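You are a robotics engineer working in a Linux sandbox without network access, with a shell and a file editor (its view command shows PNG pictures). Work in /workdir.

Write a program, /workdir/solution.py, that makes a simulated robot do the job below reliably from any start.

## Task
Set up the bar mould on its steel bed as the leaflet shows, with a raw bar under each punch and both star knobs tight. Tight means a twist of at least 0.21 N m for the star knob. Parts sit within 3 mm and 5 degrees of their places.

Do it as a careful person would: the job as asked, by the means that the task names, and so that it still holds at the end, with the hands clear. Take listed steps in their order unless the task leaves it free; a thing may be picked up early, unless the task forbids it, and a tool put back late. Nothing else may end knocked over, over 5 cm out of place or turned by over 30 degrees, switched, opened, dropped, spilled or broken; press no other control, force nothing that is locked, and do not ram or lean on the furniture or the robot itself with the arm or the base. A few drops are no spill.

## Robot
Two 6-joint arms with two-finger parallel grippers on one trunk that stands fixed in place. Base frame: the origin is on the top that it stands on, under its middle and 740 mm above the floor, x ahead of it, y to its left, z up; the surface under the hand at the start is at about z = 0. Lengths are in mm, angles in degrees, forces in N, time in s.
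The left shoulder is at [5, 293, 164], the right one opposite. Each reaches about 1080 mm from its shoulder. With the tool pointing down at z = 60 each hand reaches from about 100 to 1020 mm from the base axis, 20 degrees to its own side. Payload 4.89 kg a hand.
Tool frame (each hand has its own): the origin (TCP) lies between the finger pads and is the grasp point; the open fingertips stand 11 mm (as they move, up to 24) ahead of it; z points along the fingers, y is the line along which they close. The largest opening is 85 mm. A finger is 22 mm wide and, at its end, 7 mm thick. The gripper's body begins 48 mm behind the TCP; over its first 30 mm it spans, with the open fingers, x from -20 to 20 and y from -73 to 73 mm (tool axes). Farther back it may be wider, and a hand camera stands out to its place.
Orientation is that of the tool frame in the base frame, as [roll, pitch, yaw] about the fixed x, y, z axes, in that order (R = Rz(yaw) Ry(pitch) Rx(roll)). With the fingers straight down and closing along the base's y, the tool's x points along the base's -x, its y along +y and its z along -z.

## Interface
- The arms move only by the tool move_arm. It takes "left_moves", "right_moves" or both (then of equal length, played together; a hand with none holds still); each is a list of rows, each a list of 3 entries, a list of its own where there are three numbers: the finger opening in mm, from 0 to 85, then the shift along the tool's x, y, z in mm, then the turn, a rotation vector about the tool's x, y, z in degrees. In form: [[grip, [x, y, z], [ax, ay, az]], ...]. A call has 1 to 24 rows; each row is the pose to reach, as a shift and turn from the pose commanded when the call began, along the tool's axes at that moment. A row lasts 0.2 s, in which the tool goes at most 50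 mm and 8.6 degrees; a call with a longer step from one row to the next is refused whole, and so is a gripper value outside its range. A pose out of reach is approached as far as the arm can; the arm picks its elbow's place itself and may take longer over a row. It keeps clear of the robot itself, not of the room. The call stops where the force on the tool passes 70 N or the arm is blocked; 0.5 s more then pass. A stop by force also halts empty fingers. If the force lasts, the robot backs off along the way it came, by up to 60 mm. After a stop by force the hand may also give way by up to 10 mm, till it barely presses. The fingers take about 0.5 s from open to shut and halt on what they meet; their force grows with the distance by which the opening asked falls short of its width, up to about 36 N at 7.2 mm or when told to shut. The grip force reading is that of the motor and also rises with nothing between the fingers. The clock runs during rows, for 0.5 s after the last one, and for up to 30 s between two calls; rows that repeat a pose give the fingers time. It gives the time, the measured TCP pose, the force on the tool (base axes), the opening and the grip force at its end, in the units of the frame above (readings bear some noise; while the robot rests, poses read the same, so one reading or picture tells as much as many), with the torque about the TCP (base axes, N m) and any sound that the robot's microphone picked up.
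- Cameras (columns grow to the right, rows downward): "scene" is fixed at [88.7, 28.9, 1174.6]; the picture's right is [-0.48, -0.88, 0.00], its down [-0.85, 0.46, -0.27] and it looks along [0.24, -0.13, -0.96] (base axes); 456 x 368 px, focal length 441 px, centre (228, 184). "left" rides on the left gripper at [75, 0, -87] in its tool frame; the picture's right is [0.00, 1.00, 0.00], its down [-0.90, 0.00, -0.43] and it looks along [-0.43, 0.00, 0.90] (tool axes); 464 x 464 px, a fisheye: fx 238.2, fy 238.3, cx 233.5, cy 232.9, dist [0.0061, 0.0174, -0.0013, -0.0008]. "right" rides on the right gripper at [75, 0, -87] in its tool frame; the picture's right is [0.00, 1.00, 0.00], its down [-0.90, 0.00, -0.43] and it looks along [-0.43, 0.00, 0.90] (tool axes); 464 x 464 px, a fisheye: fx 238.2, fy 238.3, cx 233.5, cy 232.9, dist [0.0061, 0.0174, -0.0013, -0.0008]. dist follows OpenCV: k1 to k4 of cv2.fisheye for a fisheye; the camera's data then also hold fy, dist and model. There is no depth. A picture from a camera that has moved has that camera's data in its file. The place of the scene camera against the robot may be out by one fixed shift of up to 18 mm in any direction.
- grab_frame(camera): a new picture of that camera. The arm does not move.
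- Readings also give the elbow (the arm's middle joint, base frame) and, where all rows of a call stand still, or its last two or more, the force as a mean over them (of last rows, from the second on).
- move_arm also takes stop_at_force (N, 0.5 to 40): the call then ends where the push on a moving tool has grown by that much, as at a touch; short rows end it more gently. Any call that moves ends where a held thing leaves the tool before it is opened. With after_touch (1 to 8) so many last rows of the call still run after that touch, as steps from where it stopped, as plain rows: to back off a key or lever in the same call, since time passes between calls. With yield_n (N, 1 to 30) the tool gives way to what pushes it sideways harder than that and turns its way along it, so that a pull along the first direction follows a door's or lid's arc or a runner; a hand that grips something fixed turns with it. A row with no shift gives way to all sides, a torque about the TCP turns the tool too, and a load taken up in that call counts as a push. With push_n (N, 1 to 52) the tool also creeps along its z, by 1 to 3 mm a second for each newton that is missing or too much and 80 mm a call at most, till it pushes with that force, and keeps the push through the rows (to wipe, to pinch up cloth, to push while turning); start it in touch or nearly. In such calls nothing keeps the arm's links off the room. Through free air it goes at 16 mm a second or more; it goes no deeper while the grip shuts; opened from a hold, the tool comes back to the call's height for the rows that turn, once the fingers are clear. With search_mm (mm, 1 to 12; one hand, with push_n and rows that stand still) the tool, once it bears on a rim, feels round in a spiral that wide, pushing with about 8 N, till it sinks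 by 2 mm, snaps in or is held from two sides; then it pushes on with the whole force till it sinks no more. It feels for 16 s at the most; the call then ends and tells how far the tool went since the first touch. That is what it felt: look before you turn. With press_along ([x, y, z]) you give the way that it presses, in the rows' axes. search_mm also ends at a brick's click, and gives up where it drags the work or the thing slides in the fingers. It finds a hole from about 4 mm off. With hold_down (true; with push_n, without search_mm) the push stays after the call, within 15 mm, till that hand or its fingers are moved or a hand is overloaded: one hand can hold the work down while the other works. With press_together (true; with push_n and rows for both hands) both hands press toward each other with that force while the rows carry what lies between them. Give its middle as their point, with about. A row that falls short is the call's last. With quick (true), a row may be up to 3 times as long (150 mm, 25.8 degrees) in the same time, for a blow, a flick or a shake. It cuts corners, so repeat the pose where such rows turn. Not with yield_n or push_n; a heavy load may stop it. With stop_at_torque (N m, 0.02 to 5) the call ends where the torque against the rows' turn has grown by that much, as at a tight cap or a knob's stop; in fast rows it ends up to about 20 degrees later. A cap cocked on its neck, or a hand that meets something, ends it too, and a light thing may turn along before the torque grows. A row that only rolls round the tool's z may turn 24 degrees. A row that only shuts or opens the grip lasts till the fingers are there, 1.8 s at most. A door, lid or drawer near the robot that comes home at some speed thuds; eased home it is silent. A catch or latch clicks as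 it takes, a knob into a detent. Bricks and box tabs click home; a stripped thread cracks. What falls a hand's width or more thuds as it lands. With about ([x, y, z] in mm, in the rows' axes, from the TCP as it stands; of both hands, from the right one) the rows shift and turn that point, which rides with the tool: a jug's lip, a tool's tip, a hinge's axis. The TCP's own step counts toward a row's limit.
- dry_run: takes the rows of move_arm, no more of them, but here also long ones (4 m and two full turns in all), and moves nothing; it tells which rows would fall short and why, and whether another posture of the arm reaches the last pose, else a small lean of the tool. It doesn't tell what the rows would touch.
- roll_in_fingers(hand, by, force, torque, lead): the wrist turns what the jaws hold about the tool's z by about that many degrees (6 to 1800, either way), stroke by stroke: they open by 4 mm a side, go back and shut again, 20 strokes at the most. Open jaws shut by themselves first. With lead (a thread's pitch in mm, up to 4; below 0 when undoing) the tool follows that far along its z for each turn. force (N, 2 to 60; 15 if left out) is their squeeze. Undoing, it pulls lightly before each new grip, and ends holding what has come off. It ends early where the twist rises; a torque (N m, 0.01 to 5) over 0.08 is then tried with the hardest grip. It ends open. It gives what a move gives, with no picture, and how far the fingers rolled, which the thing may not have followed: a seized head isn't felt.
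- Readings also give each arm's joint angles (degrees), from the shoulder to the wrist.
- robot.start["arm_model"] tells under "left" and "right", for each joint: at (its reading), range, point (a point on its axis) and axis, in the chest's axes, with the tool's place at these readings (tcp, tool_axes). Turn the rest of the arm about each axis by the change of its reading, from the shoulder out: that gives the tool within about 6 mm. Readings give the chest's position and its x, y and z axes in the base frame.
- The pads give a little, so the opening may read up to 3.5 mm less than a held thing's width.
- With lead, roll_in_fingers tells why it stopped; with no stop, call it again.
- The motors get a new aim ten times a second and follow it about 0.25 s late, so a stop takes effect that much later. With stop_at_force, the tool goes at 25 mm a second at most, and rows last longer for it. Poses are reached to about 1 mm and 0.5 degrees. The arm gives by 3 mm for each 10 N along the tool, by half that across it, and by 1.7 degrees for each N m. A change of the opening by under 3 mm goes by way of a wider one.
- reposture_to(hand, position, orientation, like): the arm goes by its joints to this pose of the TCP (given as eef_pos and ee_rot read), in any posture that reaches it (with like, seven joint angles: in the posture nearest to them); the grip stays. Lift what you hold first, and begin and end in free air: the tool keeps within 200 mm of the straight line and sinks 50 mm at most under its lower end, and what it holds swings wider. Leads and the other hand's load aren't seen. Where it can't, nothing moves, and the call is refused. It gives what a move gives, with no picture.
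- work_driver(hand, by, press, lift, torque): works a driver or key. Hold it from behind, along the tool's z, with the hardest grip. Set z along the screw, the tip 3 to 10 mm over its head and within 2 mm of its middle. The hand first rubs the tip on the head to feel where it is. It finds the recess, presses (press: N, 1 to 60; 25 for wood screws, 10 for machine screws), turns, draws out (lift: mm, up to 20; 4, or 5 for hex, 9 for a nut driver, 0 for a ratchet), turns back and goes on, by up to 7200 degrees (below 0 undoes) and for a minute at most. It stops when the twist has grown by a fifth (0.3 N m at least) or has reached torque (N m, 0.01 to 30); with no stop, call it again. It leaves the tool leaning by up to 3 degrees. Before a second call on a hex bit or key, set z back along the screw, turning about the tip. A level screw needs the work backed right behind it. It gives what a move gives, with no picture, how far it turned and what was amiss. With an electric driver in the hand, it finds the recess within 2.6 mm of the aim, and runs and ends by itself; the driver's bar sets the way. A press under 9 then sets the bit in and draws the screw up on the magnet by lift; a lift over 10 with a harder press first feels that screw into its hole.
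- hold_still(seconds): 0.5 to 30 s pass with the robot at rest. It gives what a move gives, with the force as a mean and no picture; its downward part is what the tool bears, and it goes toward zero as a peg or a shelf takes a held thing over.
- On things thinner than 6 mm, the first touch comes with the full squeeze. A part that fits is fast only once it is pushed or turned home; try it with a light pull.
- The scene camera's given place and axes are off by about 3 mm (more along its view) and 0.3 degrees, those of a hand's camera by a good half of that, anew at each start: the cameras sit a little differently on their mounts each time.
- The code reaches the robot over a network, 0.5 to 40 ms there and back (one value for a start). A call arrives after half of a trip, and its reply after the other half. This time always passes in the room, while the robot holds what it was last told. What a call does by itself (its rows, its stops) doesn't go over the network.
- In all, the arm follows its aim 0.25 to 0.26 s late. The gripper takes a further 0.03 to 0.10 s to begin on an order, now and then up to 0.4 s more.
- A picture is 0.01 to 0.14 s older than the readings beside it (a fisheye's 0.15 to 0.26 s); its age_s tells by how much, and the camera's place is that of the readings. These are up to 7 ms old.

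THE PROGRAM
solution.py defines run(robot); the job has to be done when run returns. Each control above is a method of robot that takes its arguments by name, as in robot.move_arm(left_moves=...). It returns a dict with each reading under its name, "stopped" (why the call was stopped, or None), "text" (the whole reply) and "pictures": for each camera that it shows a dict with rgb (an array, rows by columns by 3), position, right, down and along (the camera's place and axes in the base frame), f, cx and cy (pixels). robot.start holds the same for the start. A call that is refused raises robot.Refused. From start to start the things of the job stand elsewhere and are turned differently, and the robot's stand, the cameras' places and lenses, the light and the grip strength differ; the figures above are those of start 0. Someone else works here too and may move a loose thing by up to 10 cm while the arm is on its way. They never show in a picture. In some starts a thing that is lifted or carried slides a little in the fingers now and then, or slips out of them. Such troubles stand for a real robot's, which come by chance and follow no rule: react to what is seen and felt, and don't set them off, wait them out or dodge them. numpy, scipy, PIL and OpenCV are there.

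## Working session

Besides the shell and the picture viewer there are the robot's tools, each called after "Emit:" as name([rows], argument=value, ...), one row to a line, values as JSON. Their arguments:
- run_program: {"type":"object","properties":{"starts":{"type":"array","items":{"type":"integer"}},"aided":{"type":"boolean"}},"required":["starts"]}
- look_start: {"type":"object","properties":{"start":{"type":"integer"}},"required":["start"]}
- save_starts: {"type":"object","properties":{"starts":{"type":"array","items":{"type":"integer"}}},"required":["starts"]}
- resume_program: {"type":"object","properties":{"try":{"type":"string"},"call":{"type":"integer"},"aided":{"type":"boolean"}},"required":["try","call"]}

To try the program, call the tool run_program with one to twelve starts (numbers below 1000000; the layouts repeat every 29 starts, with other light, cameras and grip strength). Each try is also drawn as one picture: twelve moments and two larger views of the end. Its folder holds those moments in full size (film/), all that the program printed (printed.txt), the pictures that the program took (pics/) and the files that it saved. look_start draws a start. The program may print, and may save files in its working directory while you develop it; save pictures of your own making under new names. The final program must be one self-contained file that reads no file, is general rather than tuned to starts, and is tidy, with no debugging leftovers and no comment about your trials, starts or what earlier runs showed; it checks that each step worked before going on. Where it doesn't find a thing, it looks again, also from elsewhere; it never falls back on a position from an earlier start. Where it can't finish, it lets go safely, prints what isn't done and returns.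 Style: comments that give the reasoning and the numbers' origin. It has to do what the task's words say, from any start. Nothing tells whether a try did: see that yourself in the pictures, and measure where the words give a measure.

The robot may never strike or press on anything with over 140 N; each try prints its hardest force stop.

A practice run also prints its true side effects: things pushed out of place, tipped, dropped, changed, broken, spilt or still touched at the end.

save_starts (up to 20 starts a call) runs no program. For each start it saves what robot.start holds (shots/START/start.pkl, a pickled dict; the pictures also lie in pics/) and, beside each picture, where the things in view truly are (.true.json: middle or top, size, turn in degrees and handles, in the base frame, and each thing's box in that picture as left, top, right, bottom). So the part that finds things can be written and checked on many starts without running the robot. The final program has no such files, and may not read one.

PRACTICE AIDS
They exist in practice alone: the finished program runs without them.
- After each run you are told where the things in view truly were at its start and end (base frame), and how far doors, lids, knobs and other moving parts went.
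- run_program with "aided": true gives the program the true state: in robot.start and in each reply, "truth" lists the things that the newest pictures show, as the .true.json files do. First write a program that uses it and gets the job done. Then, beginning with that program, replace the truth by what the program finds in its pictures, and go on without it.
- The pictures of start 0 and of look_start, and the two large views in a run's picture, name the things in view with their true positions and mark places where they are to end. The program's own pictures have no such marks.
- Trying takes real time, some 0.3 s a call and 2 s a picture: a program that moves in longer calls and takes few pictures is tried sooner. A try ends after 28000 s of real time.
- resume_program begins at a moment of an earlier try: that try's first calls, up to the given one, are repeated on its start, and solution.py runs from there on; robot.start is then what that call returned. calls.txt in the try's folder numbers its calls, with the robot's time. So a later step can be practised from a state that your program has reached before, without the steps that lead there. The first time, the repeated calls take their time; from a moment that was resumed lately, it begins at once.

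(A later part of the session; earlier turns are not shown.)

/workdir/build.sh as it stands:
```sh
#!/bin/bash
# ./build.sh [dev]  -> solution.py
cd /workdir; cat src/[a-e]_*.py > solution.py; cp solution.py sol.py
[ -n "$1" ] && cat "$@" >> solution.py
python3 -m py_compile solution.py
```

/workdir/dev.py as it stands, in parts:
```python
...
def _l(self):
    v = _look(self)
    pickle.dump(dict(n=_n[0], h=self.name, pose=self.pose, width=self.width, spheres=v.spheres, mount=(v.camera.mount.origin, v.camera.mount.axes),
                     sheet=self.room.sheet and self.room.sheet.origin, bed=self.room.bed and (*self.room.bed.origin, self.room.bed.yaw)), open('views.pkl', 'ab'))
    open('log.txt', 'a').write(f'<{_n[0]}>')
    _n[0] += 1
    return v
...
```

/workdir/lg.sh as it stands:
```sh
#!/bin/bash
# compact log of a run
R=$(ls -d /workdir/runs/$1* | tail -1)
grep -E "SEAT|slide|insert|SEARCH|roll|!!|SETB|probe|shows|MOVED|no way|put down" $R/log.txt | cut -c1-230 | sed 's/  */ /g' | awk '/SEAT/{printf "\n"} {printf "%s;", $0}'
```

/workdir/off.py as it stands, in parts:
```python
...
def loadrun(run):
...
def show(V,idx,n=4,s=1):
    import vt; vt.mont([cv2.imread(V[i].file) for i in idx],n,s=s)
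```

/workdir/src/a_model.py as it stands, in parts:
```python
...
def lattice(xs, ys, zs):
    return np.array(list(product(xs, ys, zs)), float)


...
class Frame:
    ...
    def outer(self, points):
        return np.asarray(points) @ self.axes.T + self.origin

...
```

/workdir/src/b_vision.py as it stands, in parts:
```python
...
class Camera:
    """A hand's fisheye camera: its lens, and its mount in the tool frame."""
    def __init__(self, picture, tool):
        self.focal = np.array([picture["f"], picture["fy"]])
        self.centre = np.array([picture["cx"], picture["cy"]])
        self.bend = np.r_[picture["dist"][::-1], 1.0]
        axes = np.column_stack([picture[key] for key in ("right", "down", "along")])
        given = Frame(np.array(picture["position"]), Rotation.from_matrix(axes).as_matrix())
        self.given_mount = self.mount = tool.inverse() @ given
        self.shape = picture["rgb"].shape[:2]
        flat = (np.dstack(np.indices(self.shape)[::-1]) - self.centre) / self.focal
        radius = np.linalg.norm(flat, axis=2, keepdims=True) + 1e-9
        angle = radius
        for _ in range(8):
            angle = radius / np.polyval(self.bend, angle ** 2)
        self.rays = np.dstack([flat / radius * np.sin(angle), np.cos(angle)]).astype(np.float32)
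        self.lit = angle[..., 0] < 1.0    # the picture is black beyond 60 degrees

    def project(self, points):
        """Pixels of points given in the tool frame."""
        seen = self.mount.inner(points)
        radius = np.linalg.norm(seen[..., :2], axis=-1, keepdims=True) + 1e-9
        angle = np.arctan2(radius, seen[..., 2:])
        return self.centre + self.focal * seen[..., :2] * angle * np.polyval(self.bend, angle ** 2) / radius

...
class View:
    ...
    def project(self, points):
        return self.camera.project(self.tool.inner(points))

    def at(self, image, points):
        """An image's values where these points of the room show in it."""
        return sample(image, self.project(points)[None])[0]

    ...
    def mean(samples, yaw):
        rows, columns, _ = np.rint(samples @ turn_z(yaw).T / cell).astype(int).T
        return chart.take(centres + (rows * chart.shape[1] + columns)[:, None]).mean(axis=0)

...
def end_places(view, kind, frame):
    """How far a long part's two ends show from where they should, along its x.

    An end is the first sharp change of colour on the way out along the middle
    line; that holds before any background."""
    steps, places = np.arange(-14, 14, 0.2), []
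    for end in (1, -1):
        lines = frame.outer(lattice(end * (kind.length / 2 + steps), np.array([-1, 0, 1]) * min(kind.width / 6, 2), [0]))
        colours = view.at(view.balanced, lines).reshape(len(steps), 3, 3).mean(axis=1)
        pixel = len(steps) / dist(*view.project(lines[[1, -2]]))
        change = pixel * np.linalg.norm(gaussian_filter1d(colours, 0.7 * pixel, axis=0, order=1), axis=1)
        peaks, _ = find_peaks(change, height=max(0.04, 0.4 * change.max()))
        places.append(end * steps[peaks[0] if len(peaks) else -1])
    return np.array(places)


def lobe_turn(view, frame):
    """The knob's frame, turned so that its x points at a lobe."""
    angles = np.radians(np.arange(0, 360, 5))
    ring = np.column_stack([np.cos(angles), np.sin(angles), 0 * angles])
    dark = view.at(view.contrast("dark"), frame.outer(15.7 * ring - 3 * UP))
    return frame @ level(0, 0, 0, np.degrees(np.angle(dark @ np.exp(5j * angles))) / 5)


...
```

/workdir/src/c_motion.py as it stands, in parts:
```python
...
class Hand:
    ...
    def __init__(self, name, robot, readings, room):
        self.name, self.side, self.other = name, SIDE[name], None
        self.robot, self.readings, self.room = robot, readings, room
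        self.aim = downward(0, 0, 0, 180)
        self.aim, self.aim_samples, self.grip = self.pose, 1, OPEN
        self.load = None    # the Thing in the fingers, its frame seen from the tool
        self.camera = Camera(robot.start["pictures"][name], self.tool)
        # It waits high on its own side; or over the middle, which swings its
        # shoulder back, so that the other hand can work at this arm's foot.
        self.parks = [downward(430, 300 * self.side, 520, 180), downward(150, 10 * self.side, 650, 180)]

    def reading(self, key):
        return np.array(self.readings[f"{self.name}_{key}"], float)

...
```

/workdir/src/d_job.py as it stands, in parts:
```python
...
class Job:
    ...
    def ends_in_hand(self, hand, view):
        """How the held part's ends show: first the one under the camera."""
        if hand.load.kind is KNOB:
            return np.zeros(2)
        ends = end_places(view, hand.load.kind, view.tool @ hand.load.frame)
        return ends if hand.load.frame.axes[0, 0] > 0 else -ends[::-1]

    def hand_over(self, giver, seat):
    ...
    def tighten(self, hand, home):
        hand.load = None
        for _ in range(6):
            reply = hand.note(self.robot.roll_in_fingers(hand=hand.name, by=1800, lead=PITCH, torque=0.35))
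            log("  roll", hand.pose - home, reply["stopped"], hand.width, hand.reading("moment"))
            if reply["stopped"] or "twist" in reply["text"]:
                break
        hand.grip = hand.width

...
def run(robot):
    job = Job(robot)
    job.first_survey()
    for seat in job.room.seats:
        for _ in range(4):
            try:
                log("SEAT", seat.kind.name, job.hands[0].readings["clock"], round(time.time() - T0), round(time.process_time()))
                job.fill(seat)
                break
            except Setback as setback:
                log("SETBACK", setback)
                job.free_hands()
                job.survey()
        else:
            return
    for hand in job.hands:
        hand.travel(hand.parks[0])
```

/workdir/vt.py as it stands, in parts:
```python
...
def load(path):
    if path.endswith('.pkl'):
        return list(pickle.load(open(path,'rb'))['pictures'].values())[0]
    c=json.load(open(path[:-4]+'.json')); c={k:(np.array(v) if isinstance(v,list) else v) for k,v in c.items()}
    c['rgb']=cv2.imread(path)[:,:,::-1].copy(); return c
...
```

```bash
cd /workdir && ls runs | tail -5; cat runs/020_start5/log.txt | cut -c1-220 | head -120; cat off.py; cat vt.py
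```

```text
016_start0
017_start0
018_start0
019_start0
020_start5
<0><1><2><3><4><5><6><7><8><9><10><11><12><13><14><15>bed [430.53   8.49  14.  ] 94.91 0.16 sheet [564.  -0.   0.]
stock end block [(176, 254, 29, 75, 0.63), (264, 366, 30, 82, 0.62)]
stock brass divider [(428, 274, 38, 85, 0.7), (390, 278, 38, 85, 0.65), (352, 280, 38, 85, 0.63)]
stock side wall [(504, 267, 37, 85, 0.74), (605, 332, 29, 96, 0.69)]
stock raw bar [(258, -264, 11, 87, 0.53), (204, -278, 11, 83, 0.52), (299, -256, 11, 90, 0.49), (89, -92, 11, 100, 0.48)]
stock punch [(629, -328, 32, 161, 0.76), (477, -251, 32, 89, 0.72), (347, -221, 32, 86, 0.7), (416, -271, 32, 73, 0.68)]
stock clamp bar [(237, 12, 14, 77, 0.74)]
stock star knob [(250, 196, 22, -25, 0.88), (49, 195, 22, 23, 0.83), (88, -334, 22, 0, 0.24)]
SEAT end block 71.70 54 12
<16>  sight end block [177.71 254.37  30.  ] 75.00 [1.   1.   1.   0.95] moved [-0.01 -1.63 -0.  ] 0.97
  ends [-0.   0.4]
  grip right [-15.     0.     4.13] [181.59 268.86  34.13 180.    -0.   255.  ] 36 97.10
  closed 24.20 41.1 [-0.19 -0.96  0.27  0.1  -0.3  -0.2 ]
<17>  held [ 0.6 -1.4]
<18>  bed [ 0.08 -0.06  0.  ] 0.05 [1.   0.97 0.93 1.  ]
  slide [-0.8  0.2] 24.20
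  lined [ 0.2   0.37 20.9  -0.1  -0.1   0.24]
  insert 11.20 True
  lined [ 0.1   0.47 20.3  -0.1   0.   -0.26]
  insert 0.20 True
<19>  bed [-0.06  0.13 -0.  ] -0.03 [1.   1.   0.95 1.  ]
  shows 0.97
SEAT end block 124.00 87 13
<20>  sight end block [266.31 366.58  30.  ] 82.24 [1.   1.   1.   0.95] moved [ 0.1  -1.44  0.  ] 0.97
  ends [ 0.2 10.8]
  grip right [-15.     0.     4.13] [268.33 381.45  34.13 180.    -0.   262.24] 36 133.30
  closed 24.20 41.9 [ 1.27  0.65 -0.93 -0.1  -0.2  -0.14]
<21>  held [-6.4 -1.4]
SETBACK the fingers missed the end block
<22><23><24><25><26><27><28><29>stock end block [(265, 367, 30, 82, 0.63)]
stock brass divider [(428, 275, 38, 85, 0.66), (390, 278, 38, 86, 0.66), (352, 281, 38, 86, 0.59)]
stock side wall [(504, 267, 37, 85, 0.76), (605, 332, 29, 96, 0.7)]
stock raw bar [(203, -278, 11, 83, 0.52), (258, -264, 11, 87, 0.52), (298, -256, 11, 90, 0.48), (89, -92, 11, 100, 0.46)]
stock punch [(629, -329, 32, 161, 0.76), (477, -252, 32, 89, 0.73), (347, -221, 32, 86, 0.73), (416, -271, 32, 73, 0.7)]
stock clamp bar [(237, 12, 14, 77, 0.75)]
stock star knob [(250, 197, 21, -25, 0.87), (49, 196, 21, 24, 0.81), (88, -334, 22, 0, 0.25)]
SEAT end block 176.20 126 24
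<30>  sight end block [267.05 366.27  30.  ] 81.85 [1.   1.   1.   0.95] moved [-0.9  -1.75 -0.  ] 0.97
  ends [-0.2  0.2]
  grip right [-15.     0.     4.13] [269.18 381.12  34.13 180.    -0.   261.85] 36 194.20
  closed 23.90 41.8 [-0.68  0.08  0.77  0.    0.3   0.05]
<31>  held [-5.6  0. ]
SETBACK the fingers missed the end block
<32><33><34><35><36><37><38><39>stock end block [(264, 364, 30, 82, 0.6)]
stock brass divider [(428, 274, 38, 85, 0.68), (390, 277, 38, 85, 0.65), (352, 280, 38, 86, 0.59)]
stock side wall [(504, 267, 37, 85, 0.74), (605, 332, 29, 96, 0.72)]
stock raw bar [(204, -278, 11, 83, 0.52), (258, -264, 11, 87, 0.51), (298, -256, 11, 90, 0.48), (89, -91, 11, 100, 0.45)]
stock punch [(477, -251, 32, 89, 0.74), (629, -328, 32, 162, 0.73), (347, -220, 32, 86, 0.73), (416, -271, 32, 73, 0.7)]
stock clamp bar [(237, 12, 14, 77, 0.76)]
stock star knob [(251, 196, 22, -24, 0.82), (50, 195, 22, 18, 0.75), (86, -336, 22, 0, 0.27)]
SEAT end block 235.20 170 34
<40>  sight end block [266.51 365.81  30.  ] 82.17 [1.   1.   1.   0.95] moved [ 1.09 -1.85 -0.  ] 0.97
  ends [-0. 10.]
  grip right [-15.     0.     4.13] [268.55 380.67  34.13 180.    -0.   262.17] 36 252.60
  closed 23.80 41.7 [ 0.05 -0.17  0.07  0.    0.3   0.33]
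<41>  held [-5.4 -0.4]
SETBACK the fingers missed the end block
<42><43><44><45><46><47><48><49>stock end block [(265, 365, 30, 82, 0.66)]
stock brass divider [(390, 277, 38, 85, 0.63), (428, 274, 38, 85, 0.63), (352, 280, 38, 85, 0.57)]
stock side wall [(605, 332, 29, 96, 0.66), (504, 267, 38, 85, 0.62)]
stock raw bar [(88, -92, 11, 100, 0.56), (202, -278, 11, 83, 0.49), (298, -257, 11, 90, 0.46), (257, -264, 11, 87, 0.45)]
stock punch [(629, -328, 32, 161, 0.74), (477, -252, 32, 89, 0.73), (347, -221, 32, 86, 0.72), (416, -271, 32, 73, 0.7)]
stock clamp bar [(236, 12, 13, 77, 0.59)]
stock star knob [(250, 196, 22, -25, 0.74), (50, 196, 21, 20, 0.63), (86, -336, 22, 0, 0.26)]
SEAT end block 293.80 212 43
<50>  sight end block [266.49 365.96  30.  ] 82.32 [1.   1.   1.   0.95] moved [ 0.38 -1.32 -0.  ] 0.97
  ends [ 0.2 10. ]
  grip right [-15.     0.     4.13] [268.5  380.82  34.13 180.    -0.   262.32] 36 310.70
  closed 23.80 42.7 [-0.7   0.48 -0.83  0.   -0.1  -0.32]
<51>  held [-6.  -0.8]
SETBACK the fingers missed the end block
<52><53><54><55><56><57><58><59>stock end block [(264, 366, 30, 83, 0.61)]
stock brass divider [(428, 274, 38, 85, 0.68), (390, 277, 38, 86, 0.67), (352, 280, 38, 85, 0.61)]
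stock side wall [(504, 267, 37, 85, 0.75), (605, 331, 29, 96, 0.71)]
stock raw bar [(258, -264, 11, 87, 0.51), (204, -278, 11, 83, 0.51), (298, -257, 11, 90, 0.48), (89, -92, 11, 100, 0.45)]
stock punch [(629, -329, 32, 161, 0.75), (477, -252, 32, 89, 0.75), (347, -221, 32, 86, 0.73), (416, -271, 32, 73, 0.7)]
stock clamp bar [(237, 12, 14, 77, 0.73)]
stock star knob [(250, 196, 22, -25, 0.86), (50, 195, 21, 23, 0.81), (75, -334, 22, 0, 0.27)]
from sol import *
import sol, pickle, glob, json, time
np.set_printoptions(precision=2, suppress=True, linewidth=250)
sol.log=print
def loadrun(run):
    run=glob.glob(f'runs/{run}*')[0]
    ms=[];f=open(run+'/views.pkl','rb')
    while True:
        try: ms.append(pickle.load(f))
        except EOFError: break
    fs=sorted((f for f in glob.glob(run+'/pics/*.png') if '/000_' not in f and 'scene' not in f),key=lambda f:int(f.split('/')[-1].split('_')[0]))
    room=Room(); cams={}; V=[]
    if ms[-1]['sheet'] is not None: room.sheet=level(*ms[-1]['sheet'],-90).nudged([0,0,0,np.degrees(SHEET_LEAN),0,0])
    if ms[-1]['bed'] is not None: room.bed=level(*ms[-1]['bed'])
    for m,f in zip(ms,fs):
        assert m['h'] in f,(m,f)
        rgb=cv2.imread(f)[:,:,::-1].copy(); tool=pose_frame(m['pose'])
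        if m['h'] not in cams:
            c=json.load(open(f[:-4]+'.json')); c['rgb']=rgb; cams[m['h']]=Camera(c,tool)
        cams[m['h']].mount=Frame(*m['mount'])
        v=View(rgb,cams[m['h']],tool,min(m['width'],85),m['spheres'],room); v.file=f; V.append(v)
    return room,V
def show(V,idx,n=4,s=1):
    import vt; vt.mont([cv2.imread(V[i].file) for i in idx],n,s=s)
import cv2, numpy as np, pickle, json, glob, os
def load(path):
    if path.endswith('.pkl'):
        return list(pickle.load(open(path,'rb'))['pictures'].values())[0]
    c=json.load(open(path[:-4]+'.json')); c={k:(np.array(v) if isinstance(v,list) else v) for k,v in c.items()}
    c['rgb']=cv2.imread(path)[:,:,::-1].copy(); return c
def proj(c,P):
    d=np.asarray(P,float)-c['position']
    x,y,z=d@c['right'],d@c['down'],d@c['along']
    if 'dist' not in c: return np.stack([c['cx']+c['f']*x/z,c['cy']+c['f']*y/z],-1)
    r=np.hypot(x,y)+1e-9; t=np.arctan2(r,z); k=c['dist']
    s=t*(1+k[0]*t**2+k[1]*t**4+k[2]*t**6+k[3]*t**8)/r
    return np.stack([c['cx']+c['f']*x*s,c['cy']+c['fy']*y*s],-1)
def ortho(c,ctr,yaw,z,w,h,res=0.25,grid=10):
    a=np.radians(yaw);u=np.array([np.cos(a),np.sin(a),0]);v=np.array([-np.sin(a),np.cos(a),0])
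    X,Y=np.meshgrid(np.arange(-w/2,w/2,res),-np.arange(-h/2,h/2,res))
    P=np.array([ctr[0],ctr[1],z])+X[...,None]*u+Y[...,None]*v
    q=proj(c,P).astype(np.float32)
    im=cv2.remap(c['rgb'],q[...,0],q[...,1],cv2.INTER_CUBIC)[:,:,::-1].copy()
    if grid:
        for g in np.arange(-(w//2//grid)*grid,w/2,grid):
            x=int(round((g+w/2)/res)); cv2.line(im,(x,0),(x,8),(0,255,0)); cv2.putText(im,str(int(g)),(x-8,20),0,.35,(0,160,0))
            for g2 in np.arange(-(h//2//grid)*grid,h/2,grid):
                y=int(round((h/2-g2)/res)); cv2.circle(im,(x,y),1,(0,255,0),-1)
        for g2 in np.arange(-(h//2//grid)*grid,h/2,grid):
            y=int(round((h/2-g2)/res)); cv2.putText(im,str(int(g2)),(0,y+4),0,.35,(0,160,0))
    return im
def mont(ims,n,out='v/m.png',s=1):
    ims=[cv2.resize(i,None,fx=s,fy=s,interpolation=cv2.INTER_CUBIC if s>1 else cv2.INTER_AREA) for i in ims]
    H=max(i.shape[0] for i in ims);W=max(i.shape[1] for i in ims)
    ims=[np.pad(i,((0,H-i.shape[0]),(0,W-i.shape[1]),(0,0))) for i in ims]
    while len(ims)%n: ims.append(ims[0]*0)
    cv2.imwrite(out,np.vstack([np.hstack(ims[r:r+n]) for r in range(0,len(ims),n)]))
def ray(c,u,v):
    x=(u-c['cx'])/c['f']; y=(v-c['cy'])/c.get('fy',c['f'])
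    if 'dist' in c:
        r=np.hypot(x,y); t=r; k=c['dist']
        for _ in range(20): t=r/(1+k[0]*t**2+k[1]*t**4+k[2]*t**6+k[3]*t**8)
        x,y=x/r*np.tan(t),y/r*np.tan(t)
    d=c['along']+x*c['right']+y*c['down']; return d/np.linalg.norm(d)
def tri(obs):
    A=np.zeros((3,3));b=np.zeros(3)
    for c,u,v in obs:
        d=ray(c,u,v);M=np.eye(3)-np.outer(d,d);A+=M;b+=M@c['position']
    p=np.linalg.solve(A,b); return np.round(p,1),[np.round(proj(c,p)-(u,v),1) for c,u,v in obs]
```

```bash
cd /workdir && cat > t5.py <<'E'
from off import *
room,V=loadrun('020')
show(V,[17,21,31,20],2,s=1.5)
E
python3 t5.py
```

```text
(no output)
```

View /workdir/v/m.png

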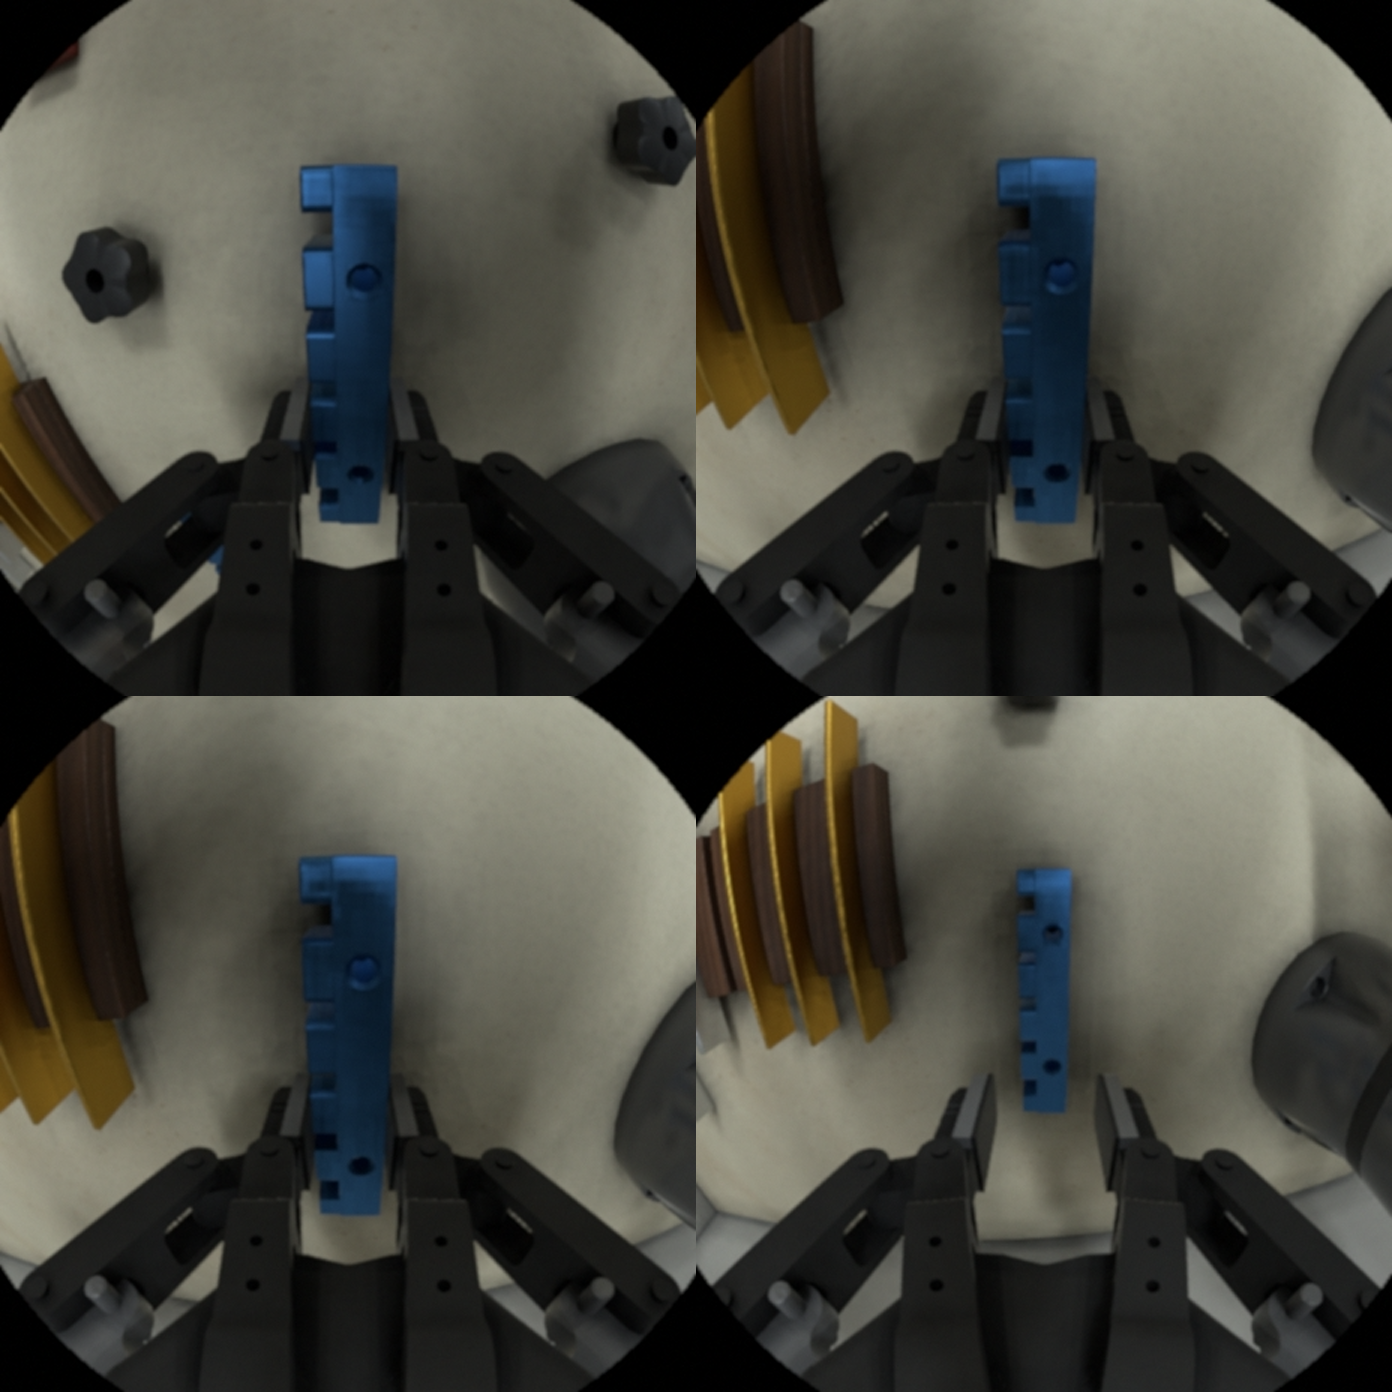

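```bash
cd /workdir && python3 - <<'E'
s=open('src/b_vision.py').read()
old=s[s.index("    An end is the first sharp change"):s.index("def lobe_turn")]
new='''    An end is the first sharp change of colour on the way out along the middle
    line; that holds before any background. Gloss makes brightness count less."""
    steps, places = np.arange(-14, 14, 0.2), []
    tones = np.dstack(view.tones[:3]) * np.float32([0.5 if kind.colour == "steel" else 0.2, 1, 1])
    for end in (1, -1):
        lines = frame.outer(lattice(end * (kind.length / 2 + steps), np.array([-1, 0, 1]) * min(kind.width / 6, 2), [0]))
        colours = view.at(tones, lines).reshape(len(steps), 3, 3).mean(axis=1)
        pixel = len(steps) / dist(*view.project(lines[[1, -2]]))
        change = pixel * np.linalg.norm(gaussian_filter1d(colours, 0.7 * pixel, axis=0, order=1), axis=1)
        peaks, _ = find_peaks(change, height=max(0.03, 0.4 * change.max()))
        places.append(end * steps[peaks[0] if len(peaks) else -1])
    return np.array(places)


'''
open('src/b_vision.py','w').write(s.replace(old,new))
E
cat >> dev.py <<'E'

_ep = end_places
def end_places(view, kind, frame):
    r = _ep(view, kind, frame)
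    pickle.dump(dict(n=view.n, kind=kind.name, width=kind.width, frame=(frame.origin, frame.axes), r=r), open('ends.pkl', 'ab'))
    return r
E
sed -i 's/^    _n\[0\] += 1/    v.n = _n[0]; _n[0] += 1/' dev.py; ./build.sh dev.py
```

```text
(no output)
```

Emit:
run_program(starts=[5])

```text
start 5: the program ran to its end; ended at 675 s after 502 calls; force stops 0; side effects: none; picture: runs/021_start5/film.png
truly, at the start (base frame, mm): steel mould bed middle [431.0, 9.0, 41.0], turned -85.0 degrees; slotted end block middle [178.0, 254.0, 15.0], turned 165.0 degrees; slotted end block middle [266.0, 366.0, 15.0], turned 172.0 degrees; brass divider middle [353.0, 281.0, 23.0], turned -95.0 degrees; brass divider middle [391.0, 278.0, 23.0], turned -95.0 degrees; brass divider middle [429.0, 275.0, 23.0], turned -95.0 degrees; thick side wall middle [606.0, 333.0, 15.0], turned -83.0 degrees; thick side wall middle [504.0, 269.0, 23.0], turned -95.0 degrees; raw paste bar middle [205.0, -276.0, 6.0], turned -97.0 degrees; wooden punch middle [347.0, -220.0, 16.0], turned 86.0 degrees; raw paste bar middle [259.0, -262.0, 6.0], turned -93.0 degrees; wooden punch middle [416.0, -271.0, 16.0], turned -107.0 degrees; raw paste bar middle [299.0, -255.0, 6.0], turned -90.0 degrees; wooden punch middle [477.0, -251.0, 16.0], turned -91.0 degrees; raw paste bar middle [91.0, -92.0, 6.0], turned 100.0 degrees; wooden punch middle [627.0, -328.0, 16.0], turned 161.0 degrees
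truly, at the end (base frame, mm): steel mould bed middle [431.0, 9.0, 41.0], turned -85.0 degrees; slotted end block middle [423.0, 103.0, 29.0], turned 96.0 degrees; slotted end block middle [439.0, -86.0, 29.0], turned -85.0 degrees; brass divider middle [453.0, 11.0, 29.0], turned -85.0 degrees; brass divider middle [431.0, 8.0, 29.0], turned -85.0 degrees; brass divider middle [409.0, 6.0, 29.0], turned -85.0 degrees; thick side wall middle [478.0, 14.0, 29.0], turned -85.0 degrees; thick side wall middle [384.0, 3.0, 29.0], turned -85.0 degrees; raw paste bar middle [205.0, -275.0, 6.0], turned -97.0 degrees; wooden punch middle [347.0, -220.0, 16.0], turned 86.0 degrees; raw paste bar middle [419.0, 6.0, 20.0], turned -85.0 degrees; wooden punch middle [416.0, -271.0, 16.0], turned -107.0 degrees; raw paste bar middle [464.0, 11.0, 20.0], turned -86.0 degrees; wooden punch middle [477.0, -251.0, 16.0], turned -91.0 degrees; raw paste bar middle [441.0, 9.0, 20.0], turned 95.0 degrees; wooden punch middle [627.0, -328.0, 16.0], turned 161.0 degrees
```

```bash
cd /workdir && ./lg.sh 021; echo; tail -50 runs/021_start5/log.txt | cut -c1-200 | grep -v "^stock [pcs]"
```

```text
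SEAT end block 71.70 46 12; slide [0. 0.] 24.20; insert -0.00 False; shows 0.97;
SEAT end block 117.80 68 13; slide [0. 0.6] 24.00; insert 0.30 True; shows 0.97;
SEAT brass divider 153.30 90 14; slide [0.2 1.8] 3.90; insert -0.10 False; shows 0.98;
SEAT brass divider 191.70 113 16; slide [ 0.4 -1.2] 3.90; insert 0.00 True; shows 0.98;
SEAT brass divider 218.40 133 18; slide [-0.2 -1.2] 4.10; insert 0.10 True; shows 0.98;
SEAT side wall 244.30 153 19; slide [1.4 0. ] 7.80;SETBACK the side wall slid in the fingers; put down [180. 90. 40.9 180. 0. 90. ] [-0.4 -0.3 -0. 0.2 0. -0.1];
SEAT side wall 306.40 194 27; slide [1.2 0.8] 8.10; insert -0.20 False; shows 0.98;
SEAT side wall 341.40 217 28; slide [ 0. -0.6] 8.10; insert -0.00 False; shows 0.98;
SEAT raw bar 370.70 239 30; slide [0.2 0.2] 16.50; insert 0.60 False; probe 0.86; probe 1.16; shows 0.93;
SEAT raw bar 415.00 267 31; slide [0. 0.] 17.00; insert -1.10 False; probe -0.54; probe -0.34; shows 0.85;
SEAT raw bar 451.30 290 33; slide [ 0.2 -0.2] 16.50; insert -0.30 False; probe -0.54; probe -0.74; shows 0.84;
SEAT raw bar 486.50 312 35;SETBACK the fingers missed the raw bar;
SEAT raw bar 528.90 340 39;SETBACK the fingers missed the raw bar;
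SEAT raw bar 577.70 372 43;SETBACK the fingers missed the raw bar;
SEAT raw bar 626.80 406 47;SETBACK the fingers missed the raw bar;
  lined [-0.   -0.36 35.4  -0.1   0.1   0.05]
  insert -0.30 False
  probe -0.54
  probe -0.74
<66>  bed [-0.63 -0.03 -0.  ] 0.07 [1.   1.   1.   0.96]
  shows 0.84
SEAT raw bar 486.50 312 35
<67>  sight raw bar [ 205.03 -275.68   12.  ] 82.79 [0.43 0.81 0.86 0.89] moved [ 3.67 -0.69 -0.  ] 0.98
  ends [-2.   0.6]
  grip right [60.   -0.   16.92] [ 212.56 -216.15   28.92  180.      0.    262.79] 29 491.80
  closed 16.80 20.0 [ 0.24 -0.05 -0.32  0.1   0.1   0.01]
<68>  held [-10.6   1.8]
SETBACK the fingers missed the raw bar
<69><70><71><72><73><74><75><76>stock raw bar [(204, -278, 11, 83, 0.52)]
SEAT raw bar 528.90 340 39
<77>  sight raw bar [ 204.77 -275.8    12.  ] 82.49 [0.29 0.83 0.86 0.8 ] moved [ 2.77 -0.27 -0.  ] 0.97
  ends [-2.2  0.6]
  grip right [60.   -0.   16.92] [ 212.61 -216.32   28.92  180.      0.    262.49] 29 537.80
  closed 16.80 20.0 [-0.21  0.02  0.08  0.   -0.1   0.31]
<78>  held [-10.4   1.6]
SETBACK the fingers missed the raw bar
<79><80><81><82><83><84><85><86>stock raw bar [(204, -278, 11, 83, 0.53)]
SEAT raw bar 577.70 372 43
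<87>  sight raw bar [ 204.85 -275.63   12.  ] 82.80 [0.29 0.78 0.86 0.89] moved [ 3.03 -0.28 -0.  ] 0.98
  ends [-2.   0.6]
  grip right [60.   -0.   16.92] [ 212.37 -216.1    28.92  180.      0.    262.8 ] 29 586.90
  closed 16.50 20.0 [ 0.53  0.8  -0.52  0.   -0.2  -0.2 ]
<88>  held [-11.6   1.6]
SETBACK the fingers missed the raw bar
<89><90><91><92><93><94><95><96>stock raw bar [(204, -278, 11, 83, 0.54)]
SEAT raw bar 626.80 406 47
<97>  sight raw bar [ 205.5  -275.48   12.  ] 82.66 [0.14 0.76 0.71 0.89] moved [ 3.3  -0.86 -0.  ] 0.97
  ends [-2.   0.6]
  grip right [60.   -0.   16.92] [ 213.16 -215.98   28.92  180.      0.    262.66] 29 635.60
  closed 17.00 20.3 [-0.46 -0.32 -1.12  0.2  -0.1   0.24]
<98>  held [-10.6   1.2]
SETBACK the fingers missed the raw bar
<99><100><101><102><103><104><105><106>stock raw bar [(204, -277, 11, 83, 0.52)]
```

```bash
cd /workdir && grep -n -A8 "SEAT side wall" runs/021_start5/log.txt | cut -c1-150 | grep "<"; cat > t5.py <<'E'
from off import *
room,V=loadrun('021')
show(V,[37,38,48,49,68,26],3,s=1)
E
python3 t5.py
```

```text
70-<36>  sight side wall [606.9 332.6  30. ] 96.34 [1.  1.  1.  0.9] moved [ 0.15 -1.37 -0.  ] 0.98
74-<37>  held [-0.6 -0.4]
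75-<38>  bed [ 0.34 -0.29  0.  ] -0.07 [0.58 0.99 0.2  0.97]
85-<47>  sight side wall [179.74 119.22  30.  ] 89.61 [1.   0.32 1.   0.22] moved [ 0.48  0.44 -0.  ] 0.98
89-<48>  held [-0.  -0.2]
90-<49>  bed [0.48 0.03 0.  ] 0.09 [0.58 0.99 0.4  0.95]
97-<51>  sight side wall [504.48 267.82  38.  ] 85.03 [1.   1.   1.   0.65] moved [ 0.46 -0.58 -0.  ] 0.98
101-<52>  held [-0.2  0.4]
102-<53>  bed [-0.99  0.13 -0.01] -0.18 [0.62 0.92 0.   0.97]
```

View /workdir/v/m.png

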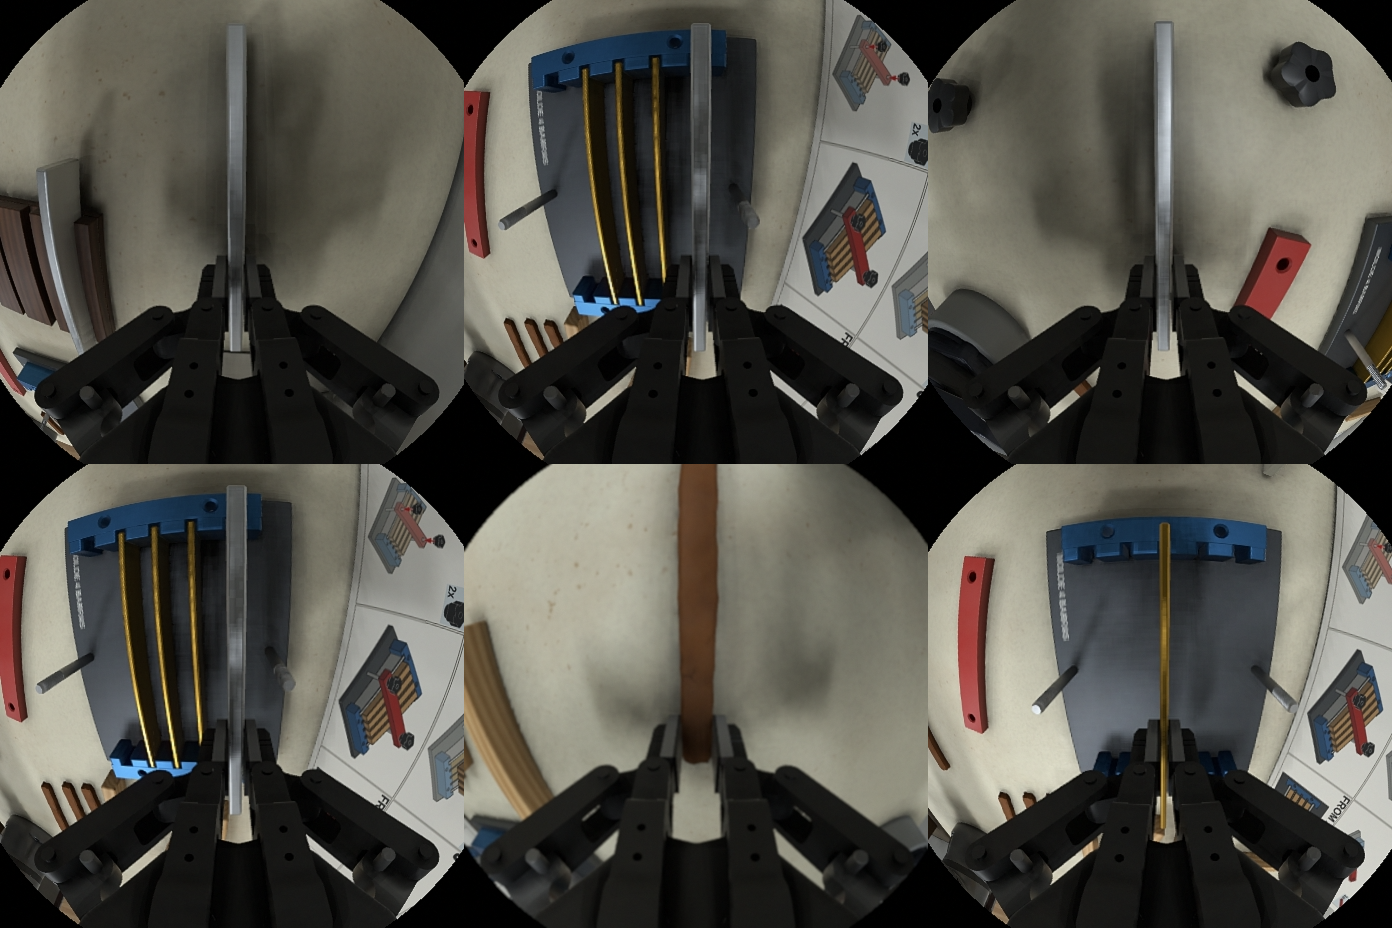

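```bash
cd /workdir && python3 - <<'E'
s=open('src/b_vision.py').read()
s=s.replace('''    """How far a long part's two ends show from where they should, along its x.
''','''    """How far a long part's two ends show from where they should, along its x
    (nan for an end outside the picture).
''')
s=s.replace('''        peaks, _ = find_peaks(change, height=max(0.03, 0.4 * change.max()))
        places.append(end * steps[peaks[0] if len(peaks) else -1])
''','''        lit = view.at(view.camera.lit.astype(np.float32), lines[1::3]) > 0.99
        peaks, _ = find_peaks(change * lit, height=max(0.03, 0.4 * (change * lit).max()))
        places.append(end * steps[peaks[0] if len(peaks) else -1] if lit[steps < 4].all() else np.nan)
''')
s=s.replace('''        self.lit = angle[..., 0] < 1.0    # the picture is black beyond 60 degrees
''','''        self.lit = np.pad(angle[3:-3, 3:-3, 0] < 1.0, 3)    # the picture is black beyond 60 degrees
''')
open('src/b_vision.py','w').write(s)
s=open('src/c_motion.py').read()
s=s.replace('''Camera(robot.start["pictures"][name], self.tool)''','''Camera(robot.grab_frame(camera=name)["pictures"][name], self.tool)''')
open('src/c_motion.py','w').write(s)
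s=open('src/d_job.py').read()
s=s.replace('''        """How the held part's ends show: first the one under the camera."""''','''        """How the held part's ends show: first the one that the camera sees best."""''')
s=s.replace('''        return ends if hand.load.frame.axes[0, 0] > 0 else -ends[::-1]
''','''        ends = ends if hand.load.frame.axes[0, 0] > 0 else -ends[::-1]
        return ends[::-1] if np.isnan(ends[0]) else ends
''')
s=s.replace('''    for seat in job.room.seats:
        for _ in range(4):''','''    for seat in job.room.seats:
        for _ in range(4 * (not seat.filled)):''')
s=s.replace('''reply["stopped"], hand.width, hand.reading("moment"))''','''reply["stopped"], hand.width, hand.reading("moment"), {k: v for k, v in reply.items() if k not in self.robot.start})''')
open('src/d_job.py','w').write(s)
E
cat > res.py <<'E'
_ms = mould_seats
def mould_seats():
    s = _ms()
    for k in s[:NFILLED]: k.filled = True
    return s
E
echo "NFILLED=10" > nf.py; ./build.sh dev.py res.py nf.py; awk '$0~/grab_frame/' runs/021_start5/calls.txt | sed -n 64,70p; ls runs/021_start5/pics | head -5
```

```text
338 456.7 s grab_frame
343 462.3 s grab_frame
347 467.5 s grab_frame
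365 486.5 s grab_frame
369 491.8 s grab_frame
374 497.2 s grab_frame
381 508.6 s grab_frame
000_left.json
000_left.png
000_right.json
000_right.png
000_scene.json
```

Emit:
resume_program(try="021_start5", call=365)

```text
start 5: the program crashed; ended at 515 s after 22 calls; force stops 0; side effects: none; picture: runs/022_start5/film.png
truly, at the start (base frame, mm): steel mould bed middle [431.0, 9.0, 41.0], turned -85.0 degrees; slotted end block middle [178.0, 254.0, 15.0], turned 165.0 degrees; slotted end block middle [266.0, 366.0, 15.0], turned 172.0 degrees; brass divider middle [353.0, 281.0, 23.0], turned -95.0 degrees; brass divider middle [391.0, 278.0, 23.0], turned -95.0 degrees; brass divider middle [429.0, 275.0, 23.0], turned -95.0 degrees; thick side wall middle [606.0, 333.0, 15.0], turned -83.0 degrees; thick side wall middle [504.0, 269.0, 23.0], turned -95.0 degrees; raw paste bar middle [205.0, -276.0, 6.0], turned -97.0 degrees; wooden punch middle [347.0, -220.0, 16.0], turned 86.0 degrees; raw paste bar middle [259.0, -262.0, 6.0], turned -93.0 degrees; wooden punch middle [416.0, -271.0, 16.0], turned -107.0 degrees; raw paste bar middle [299.0, -255.0, 6.0], turned -90.0 degrees; wooden punch middle [477.0, -251.0, 16.0], turned -91.0 degrees; raw paste bar middle [91.0, -92.0, 6.0], turned 100.0 degrees; wooden punch middle [627.0, -328.0, 16.0], turned 161.0 degrees
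truly, at the end (base frame, mm): steel mould bed middle [431.0, 9.0, 41.0], turned -85.0 degrees; slotted end block middle [423.0, 103.0, 29.0], turned 96.0 degrees; slotted end block middle [439.0, -86.0, 29.0], turned -85.0 degrees; brass divider middle [453.0, 11.0, 29.0], turned -85.0 degrees; brass divider middle [431.0, 8.0, 29.0], turned -85.0 degrees; brass divider middle [409.0, 6.0, 29.0], turned -85.0 degrees; thick side wall middle [478.0, 14.0, 29.0], turned -85.0 degrees; thick side wall middle [384.0, 3.0, 29.0], turned -85.0 degrees; raw paste bar middle [205.0, -276.0, 6.0], turned -97.0 degrees; wooden punch middle [347.0, -220.0, 16.0], turned 86.0 degrees; raw paste bar middle [419.0, 6.0, 20.0], turned -85.0 degrees; wooden punch middle [416.0, -271.0, 16.0], turned -107.0 degrees; raw paste bar middle [464.0, 11.0, 20.0], turned -86.0 degrees; wooden punch middle [477.0, -251.0, 16.0], turned -91.0 degrees; raw paste bar middle [441.0, 9.0, 20.0], turned 95.0 degrees; wooden punch middle [627.0, -328.0, 16.0], turned 161.0 degrees
Traceback (most recent call last):
  File "solution.py", line 1386, in run
    job.first_survey()
    ~~~~~~~~~~~~~~~~^^
  File "solution.py", line 1075, in first_survey
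    raise Setback("the bed or the leaflet was not seen")
<run_path>.Setback: the bed or the leaflet was not seen
```

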